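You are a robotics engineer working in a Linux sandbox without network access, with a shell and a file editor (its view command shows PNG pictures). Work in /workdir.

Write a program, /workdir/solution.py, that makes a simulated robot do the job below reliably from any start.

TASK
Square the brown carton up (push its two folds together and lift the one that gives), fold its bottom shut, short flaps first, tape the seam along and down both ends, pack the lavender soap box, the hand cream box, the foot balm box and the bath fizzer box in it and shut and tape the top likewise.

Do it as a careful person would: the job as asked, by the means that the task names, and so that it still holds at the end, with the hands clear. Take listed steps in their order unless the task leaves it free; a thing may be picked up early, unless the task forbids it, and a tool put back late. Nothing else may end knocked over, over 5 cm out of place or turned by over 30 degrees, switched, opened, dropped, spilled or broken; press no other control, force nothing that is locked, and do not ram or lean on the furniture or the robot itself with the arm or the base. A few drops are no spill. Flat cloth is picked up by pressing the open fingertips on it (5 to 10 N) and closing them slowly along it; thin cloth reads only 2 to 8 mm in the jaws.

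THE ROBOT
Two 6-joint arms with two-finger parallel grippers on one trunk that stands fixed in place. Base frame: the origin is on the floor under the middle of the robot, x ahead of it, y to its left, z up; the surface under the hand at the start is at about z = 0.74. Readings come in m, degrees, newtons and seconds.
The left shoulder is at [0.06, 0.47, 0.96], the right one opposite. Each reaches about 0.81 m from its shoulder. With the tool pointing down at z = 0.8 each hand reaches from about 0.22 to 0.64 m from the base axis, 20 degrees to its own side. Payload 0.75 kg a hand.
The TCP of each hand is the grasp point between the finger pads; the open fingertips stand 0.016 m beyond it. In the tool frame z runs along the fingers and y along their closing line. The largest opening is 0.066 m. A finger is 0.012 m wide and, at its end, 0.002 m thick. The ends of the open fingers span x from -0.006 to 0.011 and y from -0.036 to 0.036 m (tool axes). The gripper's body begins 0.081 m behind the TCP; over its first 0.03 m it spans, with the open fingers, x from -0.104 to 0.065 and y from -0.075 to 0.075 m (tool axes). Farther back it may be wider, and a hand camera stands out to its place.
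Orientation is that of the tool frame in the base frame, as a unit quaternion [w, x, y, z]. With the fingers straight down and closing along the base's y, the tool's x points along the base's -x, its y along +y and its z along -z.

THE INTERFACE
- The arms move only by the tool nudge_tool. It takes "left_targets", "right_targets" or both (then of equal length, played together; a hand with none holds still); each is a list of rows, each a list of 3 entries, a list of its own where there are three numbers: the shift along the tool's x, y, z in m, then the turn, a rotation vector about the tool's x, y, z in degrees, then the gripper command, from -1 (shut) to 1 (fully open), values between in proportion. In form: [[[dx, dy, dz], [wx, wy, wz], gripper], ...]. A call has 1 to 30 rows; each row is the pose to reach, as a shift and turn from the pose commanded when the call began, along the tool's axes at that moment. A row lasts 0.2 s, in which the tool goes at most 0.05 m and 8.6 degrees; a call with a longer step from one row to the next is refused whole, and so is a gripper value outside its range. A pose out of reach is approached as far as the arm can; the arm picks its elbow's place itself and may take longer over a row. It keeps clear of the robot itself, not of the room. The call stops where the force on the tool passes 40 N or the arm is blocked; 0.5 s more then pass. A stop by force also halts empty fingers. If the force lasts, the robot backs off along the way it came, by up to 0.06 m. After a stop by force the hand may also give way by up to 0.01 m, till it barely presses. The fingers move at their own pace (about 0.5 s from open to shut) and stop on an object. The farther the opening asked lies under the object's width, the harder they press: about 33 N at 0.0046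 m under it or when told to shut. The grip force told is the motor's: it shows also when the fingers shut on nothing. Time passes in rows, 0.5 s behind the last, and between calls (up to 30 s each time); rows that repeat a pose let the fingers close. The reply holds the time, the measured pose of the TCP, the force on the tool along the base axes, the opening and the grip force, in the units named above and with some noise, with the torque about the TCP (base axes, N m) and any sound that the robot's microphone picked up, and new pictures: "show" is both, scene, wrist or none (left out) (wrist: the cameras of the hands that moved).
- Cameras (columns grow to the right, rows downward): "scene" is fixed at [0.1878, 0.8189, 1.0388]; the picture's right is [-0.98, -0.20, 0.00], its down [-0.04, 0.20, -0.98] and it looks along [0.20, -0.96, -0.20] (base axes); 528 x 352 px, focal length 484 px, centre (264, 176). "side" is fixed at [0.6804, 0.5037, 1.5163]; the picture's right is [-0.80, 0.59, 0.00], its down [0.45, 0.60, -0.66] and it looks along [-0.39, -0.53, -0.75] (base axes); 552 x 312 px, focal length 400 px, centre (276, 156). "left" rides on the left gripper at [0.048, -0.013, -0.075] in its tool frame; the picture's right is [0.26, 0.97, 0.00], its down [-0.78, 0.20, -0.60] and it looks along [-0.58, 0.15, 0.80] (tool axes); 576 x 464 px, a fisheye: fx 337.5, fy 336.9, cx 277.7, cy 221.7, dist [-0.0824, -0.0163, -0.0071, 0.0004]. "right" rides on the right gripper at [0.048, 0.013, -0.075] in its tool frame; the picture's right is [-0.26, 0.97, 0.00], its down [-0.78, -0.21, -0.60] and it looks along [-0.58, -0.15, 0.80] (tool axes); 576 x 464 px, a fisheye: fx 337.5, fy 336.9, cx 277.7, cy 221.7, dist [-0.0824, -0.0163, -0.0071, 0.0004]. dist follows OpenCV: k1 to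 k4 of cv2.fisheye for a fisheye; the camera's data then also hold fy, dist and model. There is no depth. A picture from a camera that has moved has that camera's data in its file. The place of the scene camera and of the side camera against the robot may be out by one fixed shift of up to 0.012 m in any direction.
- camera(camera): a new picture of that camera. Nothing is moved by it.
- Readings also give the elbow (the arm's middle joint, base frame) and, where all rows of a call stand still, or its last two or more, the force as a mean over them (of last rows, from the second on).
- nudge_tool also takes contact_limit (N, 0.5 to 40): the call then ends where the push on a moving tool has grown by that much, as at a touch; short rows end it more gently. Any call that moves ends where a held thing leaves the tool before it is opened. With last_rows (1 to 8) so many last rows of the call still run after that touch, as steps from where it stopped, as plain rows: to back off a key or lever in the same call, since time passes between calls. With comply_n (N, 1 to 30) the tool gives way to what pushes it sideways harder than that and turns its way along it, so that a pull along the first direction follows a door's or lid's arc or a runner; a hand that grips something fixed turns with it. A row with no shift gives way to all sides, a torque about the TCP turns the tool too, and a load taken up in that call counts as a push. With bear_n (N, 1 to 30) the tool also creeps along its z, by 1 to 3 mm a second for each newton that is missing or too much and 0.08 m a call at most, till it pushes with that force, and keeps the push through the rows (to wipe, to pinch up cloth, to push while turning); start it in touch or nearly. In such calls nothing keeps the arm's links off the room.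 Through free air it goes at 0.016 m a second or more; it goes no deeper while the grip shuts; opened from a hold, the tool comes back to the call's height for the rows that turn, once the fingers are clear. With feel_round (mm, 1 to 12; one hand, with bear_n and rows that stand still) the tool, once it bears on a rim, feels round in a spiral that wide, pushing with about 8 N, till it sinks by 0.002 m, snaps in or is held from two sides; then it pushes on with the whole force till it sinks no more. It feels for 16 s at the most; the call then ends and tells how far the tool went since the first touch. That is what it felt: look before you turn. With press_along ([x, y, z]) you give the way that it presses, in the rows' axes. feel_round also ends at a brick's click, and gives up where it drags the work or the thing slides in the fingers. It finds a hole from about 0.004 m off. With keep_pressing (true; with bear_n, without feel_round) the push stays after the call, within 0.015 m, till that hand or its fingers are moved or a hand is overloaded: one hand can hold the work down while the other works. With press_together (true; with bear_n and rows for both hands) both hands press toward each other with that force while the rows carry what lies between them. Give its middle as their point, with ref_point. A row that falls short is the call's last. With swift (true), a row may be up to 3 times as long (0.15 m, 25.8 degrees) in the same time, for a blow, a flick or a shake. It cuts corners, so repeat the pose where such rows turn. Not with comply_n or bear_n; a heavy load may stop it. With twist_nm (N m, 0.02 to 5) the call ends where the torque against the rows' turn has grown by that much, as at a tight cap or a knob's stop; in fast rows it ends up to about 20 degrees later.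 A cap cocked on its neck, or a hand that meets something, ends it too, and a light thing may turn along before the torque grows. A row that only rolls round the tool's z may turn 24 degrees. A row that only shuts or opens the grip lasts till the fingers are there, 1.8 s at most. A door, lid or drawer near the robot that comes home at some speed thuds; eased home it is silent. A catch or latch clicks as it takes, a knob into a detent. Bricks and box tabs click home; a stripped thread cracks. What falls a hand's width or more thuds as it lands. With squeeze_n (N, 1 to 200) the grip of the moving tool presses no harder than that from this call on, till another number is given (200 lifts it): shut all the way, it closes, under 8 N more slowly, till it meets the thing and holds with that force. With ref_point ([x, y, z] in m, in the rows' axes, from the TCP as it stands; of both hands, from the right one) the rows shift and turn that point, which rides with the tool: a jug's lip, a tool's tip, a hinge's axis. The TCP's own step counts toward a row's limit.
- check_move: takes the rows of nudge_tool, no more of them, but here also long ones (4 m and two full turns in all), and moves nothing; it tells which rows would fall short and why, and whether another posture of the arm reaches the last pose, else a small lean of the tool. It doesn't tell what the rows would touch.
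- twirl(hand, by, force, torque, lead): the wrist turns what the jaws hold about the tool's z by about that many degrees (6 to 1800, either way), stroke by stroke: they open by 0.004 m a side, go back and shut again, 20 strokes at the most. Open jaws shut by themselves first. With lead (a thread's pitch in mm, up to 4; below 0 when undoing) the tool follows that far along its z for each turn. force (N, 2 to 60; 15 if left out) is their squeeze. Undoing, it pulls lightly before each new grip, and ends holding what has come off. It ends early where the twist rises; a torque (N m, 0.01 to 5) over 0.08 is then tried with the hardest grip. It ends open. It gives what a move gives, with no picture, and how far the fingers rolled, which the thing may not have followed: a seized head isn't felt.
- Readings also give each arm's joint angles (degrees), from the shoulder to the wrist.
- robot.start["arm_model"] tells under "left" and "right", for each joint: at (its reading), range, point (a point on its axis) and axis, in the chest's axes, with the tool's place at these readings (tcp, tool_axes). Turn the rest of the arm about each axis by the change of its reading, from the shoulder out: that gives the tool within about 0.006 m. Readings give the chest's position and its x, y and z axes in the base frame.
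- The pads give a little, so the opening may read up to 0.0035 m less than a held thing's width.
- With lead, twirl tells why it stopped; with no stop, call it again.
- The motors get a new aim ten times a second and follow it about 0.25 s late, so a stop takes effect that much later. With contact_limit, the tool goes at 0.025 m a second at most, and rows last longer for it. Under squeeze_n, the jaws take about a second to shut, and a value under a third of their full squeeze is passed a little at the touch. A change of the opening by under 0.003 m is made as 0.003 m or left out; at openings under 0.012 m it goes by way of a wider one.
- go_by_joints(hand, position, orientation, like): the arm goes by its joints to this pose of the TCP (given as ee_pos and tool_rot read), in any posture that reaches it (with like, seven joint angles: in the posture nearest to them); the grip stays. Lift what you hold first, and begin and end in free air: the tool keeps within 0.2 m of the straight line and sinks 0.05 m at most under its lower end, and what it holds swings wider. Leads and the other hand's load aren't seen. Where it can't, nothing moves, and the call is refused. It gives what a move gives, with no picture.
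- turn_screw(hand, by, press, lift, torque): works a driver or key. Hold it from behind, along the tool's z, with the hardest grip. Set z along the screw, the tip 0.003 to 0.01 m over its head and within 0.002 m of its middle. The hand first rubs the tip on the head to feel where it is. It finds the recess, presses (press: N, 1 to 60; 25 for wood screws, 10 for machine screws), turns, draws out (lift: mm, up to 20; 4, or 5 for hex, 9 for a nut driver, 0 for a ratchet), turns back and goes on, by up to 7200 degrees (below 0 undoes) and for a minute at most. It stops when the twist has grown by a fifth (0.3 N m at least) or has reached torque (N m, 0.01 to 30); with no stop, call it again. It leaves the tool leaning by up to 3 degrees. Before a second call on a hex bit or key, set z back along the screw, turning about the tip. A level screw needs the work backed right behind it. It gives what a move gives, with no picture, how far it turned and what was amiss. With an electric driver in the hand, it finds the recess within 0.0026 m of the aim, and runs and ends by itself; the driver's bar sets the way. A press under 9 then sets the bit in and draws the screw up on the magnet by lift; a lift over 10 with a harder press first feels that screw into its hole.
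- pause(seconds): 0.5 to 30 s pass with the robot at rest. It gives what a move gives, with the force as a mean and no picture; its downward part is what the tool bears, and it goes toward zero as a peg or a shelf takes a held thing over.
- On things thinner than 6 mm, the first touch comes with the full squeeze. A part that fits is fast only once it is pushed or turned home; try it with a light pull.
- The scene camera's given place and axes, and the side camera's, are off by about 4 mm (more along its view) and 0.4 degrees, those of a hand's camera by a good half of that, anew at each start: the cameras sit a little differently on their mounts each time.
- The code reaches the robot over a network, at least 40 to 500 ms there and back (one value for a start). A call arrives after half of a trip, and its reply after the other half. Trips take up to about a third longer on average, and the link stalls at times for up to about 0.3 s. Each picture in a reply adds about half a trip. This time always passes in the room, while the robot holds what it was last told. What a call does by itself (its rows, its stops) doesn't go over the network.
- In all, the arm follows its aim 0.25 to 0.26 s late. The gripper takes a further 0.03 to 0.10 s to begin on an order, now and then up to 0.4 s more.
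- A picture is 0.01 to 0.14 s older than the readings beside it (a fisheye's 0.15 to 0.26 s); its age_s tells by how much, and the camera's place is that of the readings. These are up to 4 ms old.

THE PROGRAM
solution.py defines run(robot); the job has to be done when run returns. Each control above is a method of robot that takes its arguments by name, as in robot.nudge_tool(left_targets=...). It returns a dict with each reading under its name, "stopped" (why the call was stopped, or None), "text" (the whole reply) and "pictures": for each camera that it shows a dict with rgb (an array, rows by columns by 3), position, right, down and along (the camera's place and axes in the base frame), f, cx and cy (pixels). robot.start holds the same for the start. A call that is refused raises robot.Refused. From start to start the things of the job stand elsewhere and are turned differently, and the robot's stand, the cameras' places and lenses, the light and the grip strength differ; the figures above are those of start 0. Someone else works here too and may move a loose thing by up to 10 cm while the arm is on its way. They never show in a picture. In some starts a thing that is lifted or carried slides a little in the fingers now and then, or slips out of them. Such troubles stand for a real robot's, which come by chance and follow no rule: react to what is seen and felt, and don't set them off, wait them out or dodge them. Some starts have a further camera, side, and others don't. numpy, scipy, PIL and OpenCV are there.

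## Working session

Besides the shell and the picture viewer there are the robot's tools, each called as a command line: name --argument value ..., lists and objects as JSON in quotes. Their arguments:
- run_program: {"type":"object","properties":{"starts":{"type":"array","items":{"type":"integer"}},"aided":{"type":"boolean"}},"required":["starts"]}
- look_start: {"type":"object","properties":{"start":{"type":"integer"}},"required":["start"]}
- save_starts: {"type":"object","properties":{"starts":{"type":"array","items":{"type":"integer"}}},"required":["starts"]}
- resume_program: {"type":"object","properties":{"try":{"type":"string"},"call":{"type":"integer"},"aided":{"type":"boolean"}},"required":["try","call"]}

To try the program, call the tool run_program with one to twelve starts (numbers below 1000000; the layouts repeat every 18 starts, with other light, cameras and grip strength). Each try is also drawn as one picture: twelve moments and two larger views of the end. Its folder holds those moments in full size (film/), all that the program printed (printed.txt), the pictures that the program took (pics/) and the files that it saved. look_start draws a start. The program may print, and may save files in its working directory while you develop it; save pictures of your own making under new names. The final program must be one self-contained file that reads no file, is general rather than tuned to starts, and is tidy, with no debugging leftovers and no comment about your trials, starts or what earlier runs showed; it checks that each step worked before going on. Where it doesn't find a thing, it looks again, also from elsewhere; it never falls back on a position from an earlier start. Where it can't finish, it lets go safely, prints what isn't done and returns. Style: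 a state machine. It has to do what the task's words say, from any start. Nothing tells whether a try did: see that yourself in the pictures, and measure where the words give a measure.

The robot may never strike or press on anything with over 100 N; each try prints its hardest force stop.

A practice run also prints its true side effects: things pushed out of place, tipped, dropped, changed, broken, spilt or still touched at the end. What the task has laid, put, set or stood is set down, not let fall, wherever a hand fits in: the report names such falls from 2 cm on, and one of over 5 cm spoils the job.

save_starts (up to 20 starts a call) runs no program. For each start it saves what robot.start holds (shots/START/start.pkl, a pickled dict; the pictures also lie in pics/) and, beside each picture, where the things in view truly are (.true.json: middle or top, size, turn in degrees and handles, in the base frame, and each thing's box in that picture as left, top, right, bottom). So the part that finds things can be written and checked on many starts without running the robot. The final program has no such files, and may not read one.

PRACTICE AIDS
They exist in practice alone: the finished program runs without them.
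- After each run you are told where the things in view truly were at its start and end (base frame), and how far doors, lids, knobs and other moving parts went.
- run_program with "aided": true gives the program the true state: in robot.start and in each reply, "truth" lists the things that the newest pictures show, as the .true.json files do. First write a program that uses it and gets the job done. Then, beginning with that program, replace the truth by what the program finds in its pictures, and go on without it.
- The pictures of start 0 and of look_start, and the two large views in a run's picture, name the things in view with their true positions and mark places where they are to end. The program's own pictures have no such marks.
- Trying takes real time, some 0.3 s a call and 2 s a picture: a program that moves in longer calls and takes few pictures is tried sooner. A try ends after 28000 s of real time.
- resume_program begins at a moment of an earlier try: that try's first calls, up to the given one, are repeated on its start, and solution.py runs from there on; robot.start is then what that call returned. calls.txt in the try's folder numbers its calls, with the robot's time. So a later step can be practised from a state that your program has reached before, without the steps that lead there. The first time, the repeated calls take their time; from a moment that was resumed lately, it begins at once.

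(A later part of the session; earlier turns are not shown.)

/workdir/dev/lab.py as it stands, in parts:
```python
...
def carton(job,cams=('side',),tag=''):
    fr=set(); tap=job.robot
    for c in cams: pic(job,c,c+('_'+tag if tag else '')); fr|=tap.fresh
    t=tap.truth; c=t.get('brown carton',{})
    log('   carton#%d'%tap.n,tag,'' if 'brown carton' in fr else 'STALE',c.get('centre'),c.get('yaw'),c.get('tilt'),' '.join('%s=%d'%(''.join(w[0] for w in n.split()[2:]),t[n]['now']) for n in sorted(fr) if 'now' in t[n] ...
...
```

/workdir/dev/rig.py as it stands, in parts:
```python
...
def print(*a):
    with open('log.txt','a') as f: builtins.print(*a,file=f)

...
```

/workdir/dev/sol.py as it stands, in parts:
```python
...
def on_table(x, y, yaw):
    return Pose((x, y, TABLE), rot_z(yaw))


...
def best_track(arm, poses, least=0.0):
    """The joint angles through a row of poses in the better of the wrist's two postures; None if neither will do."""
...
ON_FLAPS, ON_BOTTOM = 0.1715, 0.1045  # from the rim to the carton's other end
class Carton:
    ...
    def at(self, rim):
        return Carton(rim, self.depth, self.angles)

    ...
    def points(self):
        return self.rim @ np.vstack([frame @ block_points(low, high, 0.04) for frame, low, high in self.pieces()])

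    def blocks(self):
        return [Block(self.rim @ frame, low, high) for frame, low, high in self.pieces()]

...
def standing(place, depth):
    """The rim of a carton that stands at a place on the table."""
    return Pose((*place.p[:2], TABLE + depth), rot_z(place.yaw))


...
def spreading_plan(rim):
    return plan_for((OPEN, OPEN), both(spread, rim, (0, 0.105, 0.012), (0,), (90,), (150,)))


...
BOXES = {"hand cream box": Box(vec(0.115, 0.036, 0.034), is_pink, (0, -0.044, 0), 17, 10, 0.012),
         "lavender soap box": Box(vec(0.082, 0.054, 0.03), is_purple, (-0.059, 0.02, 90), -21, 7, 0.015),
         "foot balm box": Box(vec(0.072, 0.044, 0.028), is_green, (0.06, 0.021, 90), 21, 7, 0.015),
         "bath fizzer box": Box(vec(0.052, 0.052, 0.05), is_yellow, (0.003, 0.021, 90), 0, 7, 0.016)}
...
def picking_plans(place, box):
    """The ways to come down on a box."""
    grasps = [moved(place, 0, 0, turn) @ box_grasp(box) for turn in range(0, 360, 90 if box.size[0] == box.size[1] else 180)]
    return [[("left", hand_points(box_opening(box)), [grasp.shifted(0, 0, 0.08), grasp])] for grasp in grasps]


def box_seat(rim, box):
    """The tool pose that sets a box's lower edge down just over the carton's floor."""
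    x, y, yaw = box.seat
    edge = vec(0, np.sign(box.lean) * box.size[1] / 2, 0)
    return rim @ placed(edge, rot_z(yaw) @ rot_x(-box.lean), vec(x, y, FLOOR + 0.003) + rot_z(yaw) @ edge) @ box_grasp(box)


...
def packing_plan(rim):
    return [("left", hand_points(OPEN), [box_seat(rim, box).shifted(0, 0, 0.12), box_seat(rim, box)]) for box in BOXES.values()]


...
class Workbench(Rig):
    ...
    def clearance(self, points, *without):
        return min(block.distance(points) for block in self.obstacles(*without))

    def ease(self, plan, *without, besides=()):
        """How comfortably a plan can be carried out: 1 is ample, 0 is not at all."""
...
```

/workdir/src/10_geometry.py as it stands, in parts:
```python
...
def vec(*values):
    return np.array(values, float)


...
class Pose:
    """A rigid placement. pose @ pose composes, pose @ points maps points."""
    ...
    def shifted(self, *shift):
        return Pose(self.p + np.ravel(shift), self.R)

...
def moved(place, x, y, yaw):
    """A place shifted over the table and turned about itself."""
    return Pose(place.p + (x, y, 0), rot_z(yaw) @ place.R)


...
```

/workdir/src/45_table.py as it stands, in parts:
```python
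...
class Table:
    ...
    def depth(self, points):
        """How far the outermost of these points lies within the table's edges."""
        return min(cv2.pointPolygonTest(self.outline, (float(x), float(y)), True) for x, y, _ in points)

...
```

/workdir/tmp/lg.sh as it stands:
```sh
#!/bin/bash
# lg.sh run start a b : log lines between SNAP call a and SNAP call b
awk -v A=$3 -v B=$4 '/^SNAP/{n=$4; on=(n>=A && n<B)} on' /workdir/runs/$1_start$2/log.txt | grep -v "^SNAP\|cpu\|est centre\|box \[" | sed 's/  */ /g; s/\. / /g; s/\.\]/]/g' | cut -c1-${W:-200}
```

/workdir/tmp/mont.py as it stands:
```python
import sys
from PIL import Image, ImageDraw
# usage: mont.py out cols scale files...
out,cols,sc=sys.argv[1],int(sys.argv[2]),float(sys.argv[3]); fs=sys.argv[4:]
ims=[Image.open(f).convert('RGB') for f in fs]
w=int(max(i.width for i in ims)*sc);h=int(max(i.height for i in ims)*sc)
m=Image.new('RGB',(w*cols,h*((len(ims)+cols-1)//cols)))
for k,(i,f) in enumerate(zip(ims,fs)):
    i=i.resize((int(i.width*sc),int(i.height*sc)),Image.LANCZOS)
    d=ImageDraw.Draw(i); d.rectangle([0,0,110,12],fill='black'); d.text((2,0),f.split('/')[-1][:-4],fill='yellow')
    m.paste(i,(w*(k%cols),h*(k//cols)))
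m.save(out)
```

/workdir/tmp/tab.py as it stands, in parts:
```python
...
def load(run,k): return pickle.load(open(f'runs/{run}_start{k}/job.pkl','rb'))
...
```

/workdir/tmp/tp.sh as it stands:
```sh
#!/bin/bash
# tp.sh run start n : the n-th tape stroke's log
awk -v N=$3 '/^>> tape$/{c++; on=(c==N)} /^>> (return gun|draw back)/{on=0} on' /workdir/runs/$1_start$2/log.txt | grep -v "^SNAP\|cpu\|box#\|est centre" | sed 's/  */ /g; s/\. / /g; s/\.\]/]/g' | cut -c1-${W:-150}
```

```bash
cd /workdir && cat src/45_table.py && grep -n "TRAY_BLOCK\|TRAY_SHAPE =" src/4*.py src/5*.py | head -4 && cat > tmp/p8.py <<'EOF'
import sys,pickle; sys.path.insert(0,'/workdir/dev'); sys.dont_write_bytecode=True
import dry; from dry import *
import __main__; __main__.Dry=Dry
s,state=pickle.load(open('/tmp/dry8.pkl','rb')); print(state,s.tray.p,s.tray.yaw,{n:(p.p[:2],round(p.yaw)) for n,p in s.boxes.items()})
for yaw in (100,120,140,160,180,200,220):
    print('yaw',yaw,' cols y=-.08..+.04; codes: room,spread,seat,pick')
    for x in (.35,.365,.38,.40):
        row=[]
        for y in np.arange(-.06,.041,.02):
            rim=standing(on_table(x,y,yaw),ON_BOTTOM); c=s.carton.at(rim); blocks=Carton(rim,c.depth,(-75,0,-75,0)).blocks()
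            v=[s.clearance(c.points(),'carton')/.015,s.ease(spreading_plan(rim),'carton'),s.ease(packing_plan(rim),'carton'),min(max(s.ease(p,'carton','tray',*BOXES,besides=blocks) for p in picking_plans(pl,BOXES[n])) for n,pl in s.boxes.items())]
            row.append(''.join('.' if a<=0 else str(min(9,int(a*10))) for a in v))
        print('  ',x,'depth %.3f'%s.table.depth([rim.p]),' '.join(row))
EOF
python3 tmp/p8.py
```

```text
# --------------------------------------------------------------- the table

CLUTTER_HEIGHT = 0.28


class Table:
    """What the pictures show of the table: its outline, and the line behind which other things stand on it."""

    def __init__(self, views, footprints):
        xs, self.ys = np.arange(0.1, 0.9, 0.005), np.arange(-0.95, 0.8, 0.005)
        x, y = np.meshgrid(xs, self.ys)
        grid, votes, looks = np.stack([x, y, np.full_like(x, TABLE)], -1), 0, 0
        for view in views:
            steep = unit(view.pose.p - grid)[..., 2] > 0.45
            votes = votes + steep * (view.sample(view.evidence(is_surely_mat), grid) > 0.6)
            looks = looks + steep * view.sample(view.clear, grid).astype(int)
        free = cv2.morphologyEx((votes > looks // 8).astype(np.uint8), cv2.MORPH_OPEN, np.ones((3, 3)))
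        _, labels, sizes, _ = cv2.connectedComponentsWithStats(free)
        free &= sizes[labels, cv2.CC_STAT_AREA] > 1200
        if not free.any():
            raise Trouble("the table does not show in the pictures")
        self.outline = cv2.convexHull(grid[free > 0][:, :2].astype(np.float32))
        for corners in footprints:
            hull = cv2.convexHull(np.round((corners[:, :2] - grid[0, 0, :2]) / 0.005).astype(np.int32))
            cv2.fillConvexPoly(free, hull, 1)
            cv2.polylines(free, [hull], True, 1, 4)
        low, high = self.outline[:, 0].min(0), self.outline[:, 0].max(0)
        taken = (free == 0) & (x > low[0] + 0.15) & (y > low[1]) & (y < high[1]) & (looks > 1)
        taken = cv2.morphologyEx(taken.astype(np.uint8), cv2.MORPH_OPEN, np.ones((13, 13)))
        far = np.where(taken.any(1), xs[taken.argmax(1)], xs[-1])
        self.far = (far + 2 * np.abs(self.ys[:, None] - self.ys)).min(1)

    def depth(self, points):
        """How far the outermost of these points lies within the table's edges."""
        return min(cv2.pointPolygonTest(self.outline, (float(x), float(y)), True) for x, y, _ in points)

    def distance(self, points):
        """The least distance to the things at the back, which are taken to lean away like the leaflet."""
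        x, y, z = (points - (0, 0, TABLE)).T
        return np.maximum(0.89 * (np.interp(y, self.ys, self.far) + 0.5 * z - x), z - CLUTTER_HEIGHT).min()
src/40_flat.py:77:TRAY_BLOCK = ((-0.145, -0.095, 0), (0.145, 0.095, 0.012))
src/40_flat.py:78:TRAY_SHAPE = np.array([(sx * (x + 0.012 * c), sy * (y + 0.012 * s), z)
spread_flaps [0.44 0.25 0.74] 156.0744721657778 {'hand cream box': (array([0.478, 0.185]), -24), 'lavender soap box': (array([0.519, 0.259]), -24), 'foot balm box': (array([0.395, 0.319]), -25), 'bath fizzer box': (array([0.354, 0.246]), 65)}
yaw 100  cols y=-.08..+.04; codes: room,spread,seat,pick
   0.35 depth 0.020 9..9 9..9 9..9 9.2. 9.0. 5.9.
   0.365 depth 0.035 9..9 9..9 9..9 9..1 9.3. 1.20
   0.38 depth 0.050 9..9 9..9 9..9 9..4 9.40 ..5.
   0.4 depth 0.070 9..9 9..9 9..9 9..1 4..1 ..70
yaw 120  cols y=-.08..+.04; codes: room,spread,seat,pick
   0.35 depth 0.020 9..9 9..9 9..3 9..1 98.1 995.
   0.365 depth 0.035 9..9 9..7 9..2 9..0 91.. 692.
   0.38 depth 0.050 9..9 9..2 9..0 9... 9..0 14..
   0.4 depth 0.070 9..9 9..6 9..0 9... 8..0 ....
yaw 140  cols y=-.08..+.04; codes: room,spread,seat,pick
   0.35 depth 0.020 9..9 9..9 9..9 91.1 9341 959.
   0.365 depth 0.035 9..9 9..9 9..5 9..1 90.0 929.
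   0.38 depth 0.050 9..9 9..9 9..0 9..1 9... 9.4.
   0.4 depth 0.070 9..9 9..3 9..1 9... 9... 9...
yaw 160  cols y=-.08..+.04; codes: room,spread,seat,pick
   0.35 depth 0.020 99.9 99.9 99.9 96.3 942. 919.
   0.365 depth 0.035 99.9 99.9 99.9 99.1 96.. 948.
   0.38 depth 0.050 96.9 99.9 99.8 99.0 99.0 961.
   0.4 depth 0.070 9..9 97.9 99.3 99.. 99.. 99..
yaw 180  cols y=-.08..+.04; codes: room,spread,seat,pick
   0.35 depth 0.020 99.9 99.9 99.3 99.0 994. 999.
   0.365 depth 0.035 99.9 99.9 99.1 99.0 99.. 999.
   0.38 depth 0.050 99.9 99.9 99.1 99.0 99.. 993.
   0.4 depth 0.070 99.9 99.9 99.1 99.0 99.. 39..
yaw 200  cols y=-.08..+.04; codes: room,spread,seat,pick
   0.35 depth 0.020 9..9 91.9 94.8 97.5 9980 799.
   0.365 depth 0.035 92.9 94.6 97.1 99.1 992. 399.
   0.38 depth 0.050 94.9 96.5 99.0 99.0 99.. .97.
   0.4 depth 0.070 97.9 99.3 99.0 99.. 69.. .6..
yaw 220  cols y=-.08..+.04; codes: room,spread,seat,pick
   0.35 depth 0.020 96.9 95.9 93.9 9159 9.99 6.91
   0.365 depth 0.035 94.9 92.9 90.9 9..9 9.92 2.9.
   0.38 depth 0.050 91.9 9..9 9..9 9..8 9.30 ..9.
   0.4 depth 0.070 9..9 9..9 9..7 9... 5... ..5.
```

```bash
cd /workdir && grep -n "JOINT_RANGE =" -A1 src/10_geometry.py && cat > tmp/p9.py <<'EOF'
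import sys,pickle; sys.path.insert(0,'/workdir/dev'); sys.dont_write_bytecode=True
import dry; from dry import *
import __main__; __main__.Dry=Dry
s,state=pickle.load(open('/tmp/dry8.pkl','rb')); s.tray=moved(s.tray,0,0,0).shifted(0,.3,0); s.boxes={}
for n,b in BOXES.items():
    p=box_seat(Pose(),b); print(n,'tcp',p.p,'wrist',p@vec(0,0,-.2),'D405',p@vec(-.104,0,-.083),'small',p@vec(.065,0,-.065))
for yaw in (160,180,200,-40,-20,0,20):
    print('yaw',yaw)
    for x in (.30,.34,.38):
        row=[]
        for y in np.arange(-.1,.041,.02):
            rim=standing(on_table(x,y,yaw),ON_BOTTOM)
            v=[s.ease([p],'carton') for p in packing_plan(rim)]
            row.append(''.join('.' if a<=0 else str(min(9,int(a*10))) for a in v))
        print('  ',x,' '.join(row), [int(best_track(s.left,p[2],-9)[1][5]) for p in packing_plan(rim)])
EOF
python3 tmp/p9.py
```

```text
135:JOINT_RANGE = np.array([[-175, 175], [-104, 70], [2, 178], [-175, 175], [-105, 126], [-175, 175]], float)
136-UPPER_ARM, FOREARM, HAND = vec(0.06, 0, 0.3), 0.3, 0.2
hand cream box tcp [ 0.001 -0.032 -0.05 ] wrist [-0.034  0.026  0.138] D405 [ 0.089 -0.003  0.045] small [-0.074 -0.017 -0.   ]
lavender soap box tcp [-0.046  0.022 -0.054] wrist [ 0.025 -0.002  0.132] D405 [-0.012  0.115  0.035] small [-0.026 -0.05  -0.001]
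foot balm box tcp [ 0.048  0.023 -0.057] wrist [-0.023 -0.001  0.128] D405 [0.014 0.116 0.032] small [ 0.028 -0.049 -0.004]
bath fizzer box tcp [ 0.003  0.023 -0.042] wrist [ 0.003 -0.001  0.156] D405 [0.003 0.116 0.053] small [ 0.003 -0.049  0.014]
yaw 160
   0.3 .... .... .9.. .919 .999 7999 9999 9999 [135, 36, 57, 52]
   0.34 .... .... .1.. .9.. .909 .999 6999 9999 [139, 43, 59, 55]
   0.38 .... .... .... .0.. .9.. .9.7 .969 1999 [143, 49, 60, 58]
yaw 180
   0.3 .... .... .7.. .959 .999 9999 9999 9999 [119, 11, 41, 30]
   0.34 .... .... .... .8.. .949 .999 7999 9999 [122, 17, 42, 34]
   0.38 .... .... .... .... .7.. .907 .999 3999 [125, 24, 43, 37]
yaw 200
   0.3 .... .... .2.. .999 3999 9999 9999 9999 [102, -9, 24, 9]
   0.34 .... .... .... .3.. .988 0999 9999 9999 [105, -3, 26, 13]
   0.38 .... .... .... .... .2.. .956 .999 7999 [107, 2, 26, 16]
yaw -40
   0.3 2... 9.0. 9.9. 9.96 9799 9999 9999 9999 [-6, -109, -130, -114]
   0.34 .... 2... 9.1. 9.9. 9.95 9699 9999 9999 [-3, -105, -123, -110]
   0.38 .... .... 0... 9.0. 9.9. 9.93 9399 9999 [-1, -102, -117, -106]
yaw -20
   0.3 2... 9... 9.7. 9.96 9999 9999 9999 9999 [-35, -125, -152, -133]
   0.34 .... 3... 9... 9.8. 9.96 9899 9999 9999 [-30, -123, -146, -129]
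   0.38 .... .... 2... 9... 9.7. 9.93 9599 9999 [-26, -120, -140, -125]
yaw 0
   0.3 .... 9... 9.4. 9336 9919 9999 9999 9999 [-67, -142, -170, -152]
   0.34 .... .... 9... 9.5. 9196 9989 9979 9969 [-60, -140, -165, -148]
   0.38 .... .... .... 9... 9.4. 9.93 9899 9999 [-55, -138, -159, -145]
yaw 20
   0.3 .... 4... 9... 9.7. 969. 919. 949. 989. [-96, -158, -7, -171]
   0.34 .... .... 7... 9... 9.9. 949. 9890 9991 [-90, -156, -2, -167]
   0.38 .... .... .... 7... 9... 9394 9996 9997 [-84, -155, 2, -164]
```

```bash
cd /workdir && tmp/tp.sh 078 5 3 | cut -c1-110; W=260 tmp/lg.sh 078 5 799 891 | grep -v "^ box\|tray true"; python3 tmp/mont.py tmp/a.png 3 0.8 runs/078_start5/film/0[6-9]* runs/078_start5/film/1[01]*
```

```text
>> tape
#720 [-128 -42 -3 0 0] err [ 3 -0 -1] ex [1 1 0] w 21.6 F [-10 -6 -4] TRUE [-124 -2 -39] rot [ 0.3 -1.1]
 ! 721 heard: rip
#722 [-100 -42 -3 5 0] err [ 7 -0 -1] ex [1 1 0] w 22.1 F [-14 -5 -3] TRUE [-114 -3 -43] rot [0.5 2.4]
 ! 723 heard: rip
 ! 724 heard: rip
#725 [-100 -12 -3 5 0] err [3 0 1] ex [1 2 1] w 22.4 F [-10 -4 -7] TRUE [-114 -7 -16] rot [1.5 3.8]
 ! 728 heard: rip
 ! 729 heard: rip
#730 [-75 16 -3 1 -7] err [ 2 -3 -1] ex [1 2 1] w 21.9 F [-7 -5 4] TRUE [-77 -2 15] rot [1.2 0.9]
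 ! 731 heard: rip
#732 [-45 16 -3 1 -7] err [ 3 -3 -1] ex [1 2 1] w 21.9 F [-7 -4 3] TRUE [-46 -2 15] rot [1.4 0.3]
 ! 733 heard: rip
#734 [-12 16 -3 1 -7] err [ 2 -2 -1] ex [1 2 1] w 21.9 F [-7 -4 4] TRUE [-13 -4 15] rot [1.5 0.6]
 ! 737 heard: rip, rip
#738 [30 16 -3 1 -7] err [-3 -1 -1] ex [1 2 1] w 21.9 F [-5 -5 3] TRUE [33 -4 15] rot [1.5 0.4]
 ! 739 heard: rip
#740 [70 16 -3 1 -7] err [ 1 -0 -1] ex [1 2 1] w 21.9 F [-6 -3 3] TRUE [70 -6 15] rot [1.7 0.4]
 ! 741 heard: rip
#742 [96 16 -3 1 -7] err [-1 -0 0] ex [1 2 1] w 21.9 F [-4 -4 2] TRUE [99 -6 14] rot [1.5 0.5]
>> tape end
#747 [102 16 60 0 -2] err [ 3 -3 7] ex [3 3 1] w 21.9 F [-2 4 -3] TRUE [83 -3 27] rot [ 2.1 -0.4]
#750 [129 -27 66 0 0] err [-1 4 -2] ex [3 3 1] w 21.9 F [-0 3 -1] TRUE [117 -8 -4] rot [ 1.7 -0.7]
 ! 751 heard: rip
#754 [115 -29 66 -5 0] err [ 5 -4 0] ex [3 6 5] w 21.6 F [ 9 -2 -10] TRUE [118 -9 -7] rot [ 1.6 -0.2]
 ! 755 heard: rip
#756 [115 -51 66 -5 0] err [ 6 -1 -6] ex [3 6 5] w 21.6 F [ 7 0 -1] TRUE [119 -10 -25] rot [ 1.6 -0.5]
 ! 757 right hand out of reach, approached as far as the arm can: row 4 (row 4: the arm would meet the robot's
 TROUBLE the tape gun was stopped: a row fell short ['step', 'tape_end', 'run']
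#757 t=1420.4 l e[ 6.6 -11.3 37 ] 4.2° F[ 0.5 -0.5 20.1] w65.9 r e[-0 -0.7 -1.8] 0.5° F[-7.5 0.9 -0.6] w21.6
>> failed: the tape gun was stopped: a row fell short
>> fold long flaps
 fit#805 [ 0.451 -0.125 0.845] yaw 167.7 skew -2.6 [114 87 130 114] share 0.72 n 371 moved [1 1]
>> fetch gun
 fit#825 [ 0.462 -0.133 0.845] yaw 171.7 skew -1.6 [ 86 86 105 123] share 0.72 n 388 moved [11 -8]
>> tape
 TROUBLE the right hand cannot reach [ 0.654 -0.153 1.013] ['step', 'tape', 'go', 'expect']
#849 t=1569.2 l e[ 5 -14.8 38.4] 4.8° F[-1.1 1.8 20.7] w65.9 r e[ 6.8 -2 1 ] 0.4° F[ 1.5 -0.8 -7.3] w21.6
>> failed: the right hand cannot reach [ 0.654 -0.153 1.013]
>> draw back
>> look again
 fit#873 [ 0.462 -0.132 0.845] yaw 170.8 skew -3.8 [ 92 88 140 123] share 0.60 n 413 moved [1 1]
 fit#873 [ 0.464 -0.13 0.845] yaw 172.1 skew -1.6 [-87 -7 -74 0] share 0.35 n 318 moved [2 3]
 fit#873 [ 0.463 -0.133 0.845] yaw 171.5 skew -2.1 [ 8 -21 0 0] share 0.43 n 302 moved [ 1 -1]
 fit#873 [ 0.463 -0.13 0.845] yaw 172.2 skew -1.6 [-75 86 -69 80] share 0.39 n 350 moved [1 3]
 fit#873 [ 0.463 -0.133 0.845] yaw 171.5 skew -2.4 [ 1 84 1 80] share 0.48 n 319 moved [ 1 -1]
 fit#873 [ 0.462 -0.13 0.845] yaw 170.1 skew -5.3 [38 89 57 90] share 0.44 n 284 moved [-0 2]
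 fit#873 [ 0.462 -0.132 0.845] yaw 171.0 skew -3.5 [108 83 91 90] share 0.68 n 411 moved [1 0]
>> fold long flaps
 fit#883 [ 0.463 -0.131 0.845] yaw 169.6 skew -4.0 [118 87 82 90] share 0.70 n 351 moved [1 1]
 ! 887 stopped in row 3 (left hand): the force on the tool passed its limit at 40 N (the readings are from after the stop); the commanded pose is now the measured one
 TROUBLE the hands were stopped: stopped in row 3 (left hand): the force on the tool passed its limit at 40 N (the readings are from after the stop); the commanded pose is now the measured one ['step', 'fold_long_flaps', 'work', 'expect']
#887 t=1632.2 l e[ 2.8 -3 21.3] 2.0° F[-3.5 5.5 4.7] w65.9 r e[-0.7 0.6 -3.2] 0.2° F[-0.3 -0.9 0.2] w0.0
>> failed: the hands were stopped: stopped in row 3 (left hand): the force on the tool passed its limit at 40 N (the readings are from after the stop); the commanded pose is now the measured one
```

View /workdir/tmp/a.png

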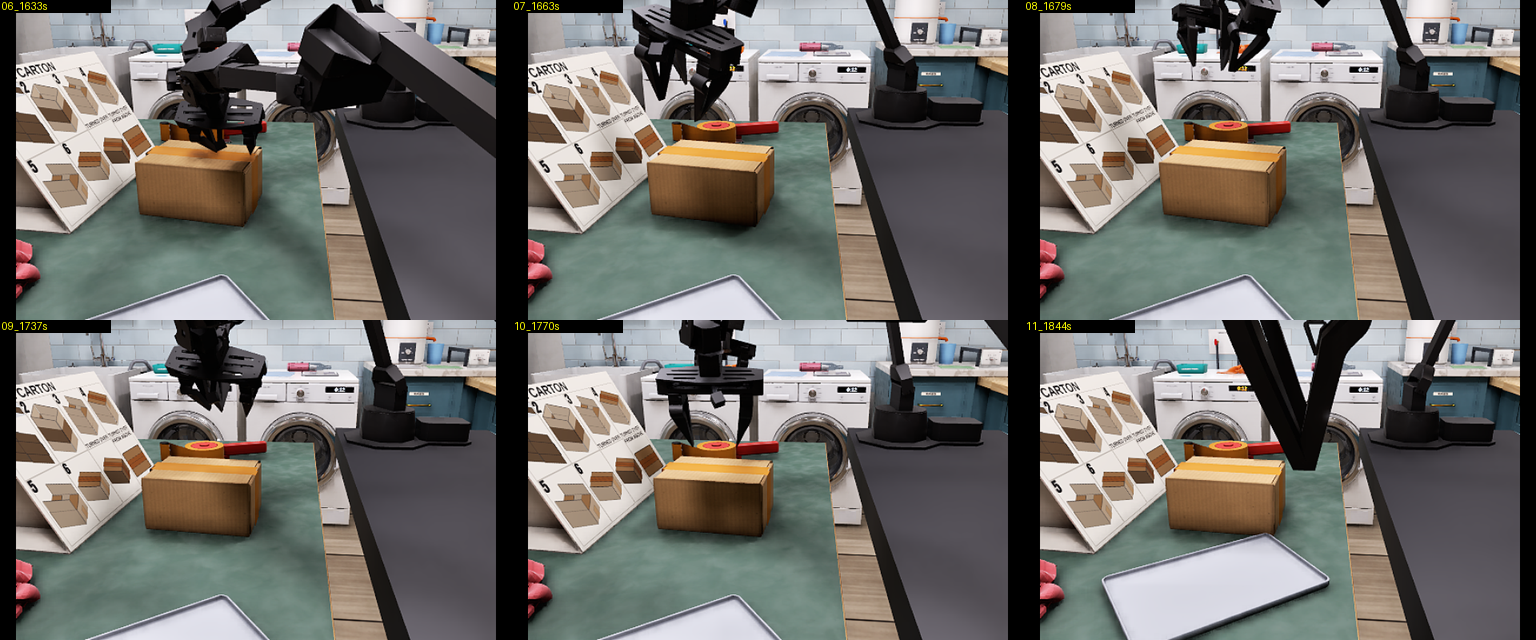

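```bash
cd /workdir; wc -l src/*.py
```

```text
   183 src/10_geometry.py
   234 src/20_motion.py
   154 src/25_space.py
   210 src/30_camera.py
    99 src/40_flat.py
    42 src/45_table.py
    93 src/50_views.py
    99 src/60_carton.py
   176 src/61_touches.py
   106 src/62_boxes.py
   132 src/65_gun.py
   280 src/70_bench.py
   514 src/80_job.py
  2322 total
```

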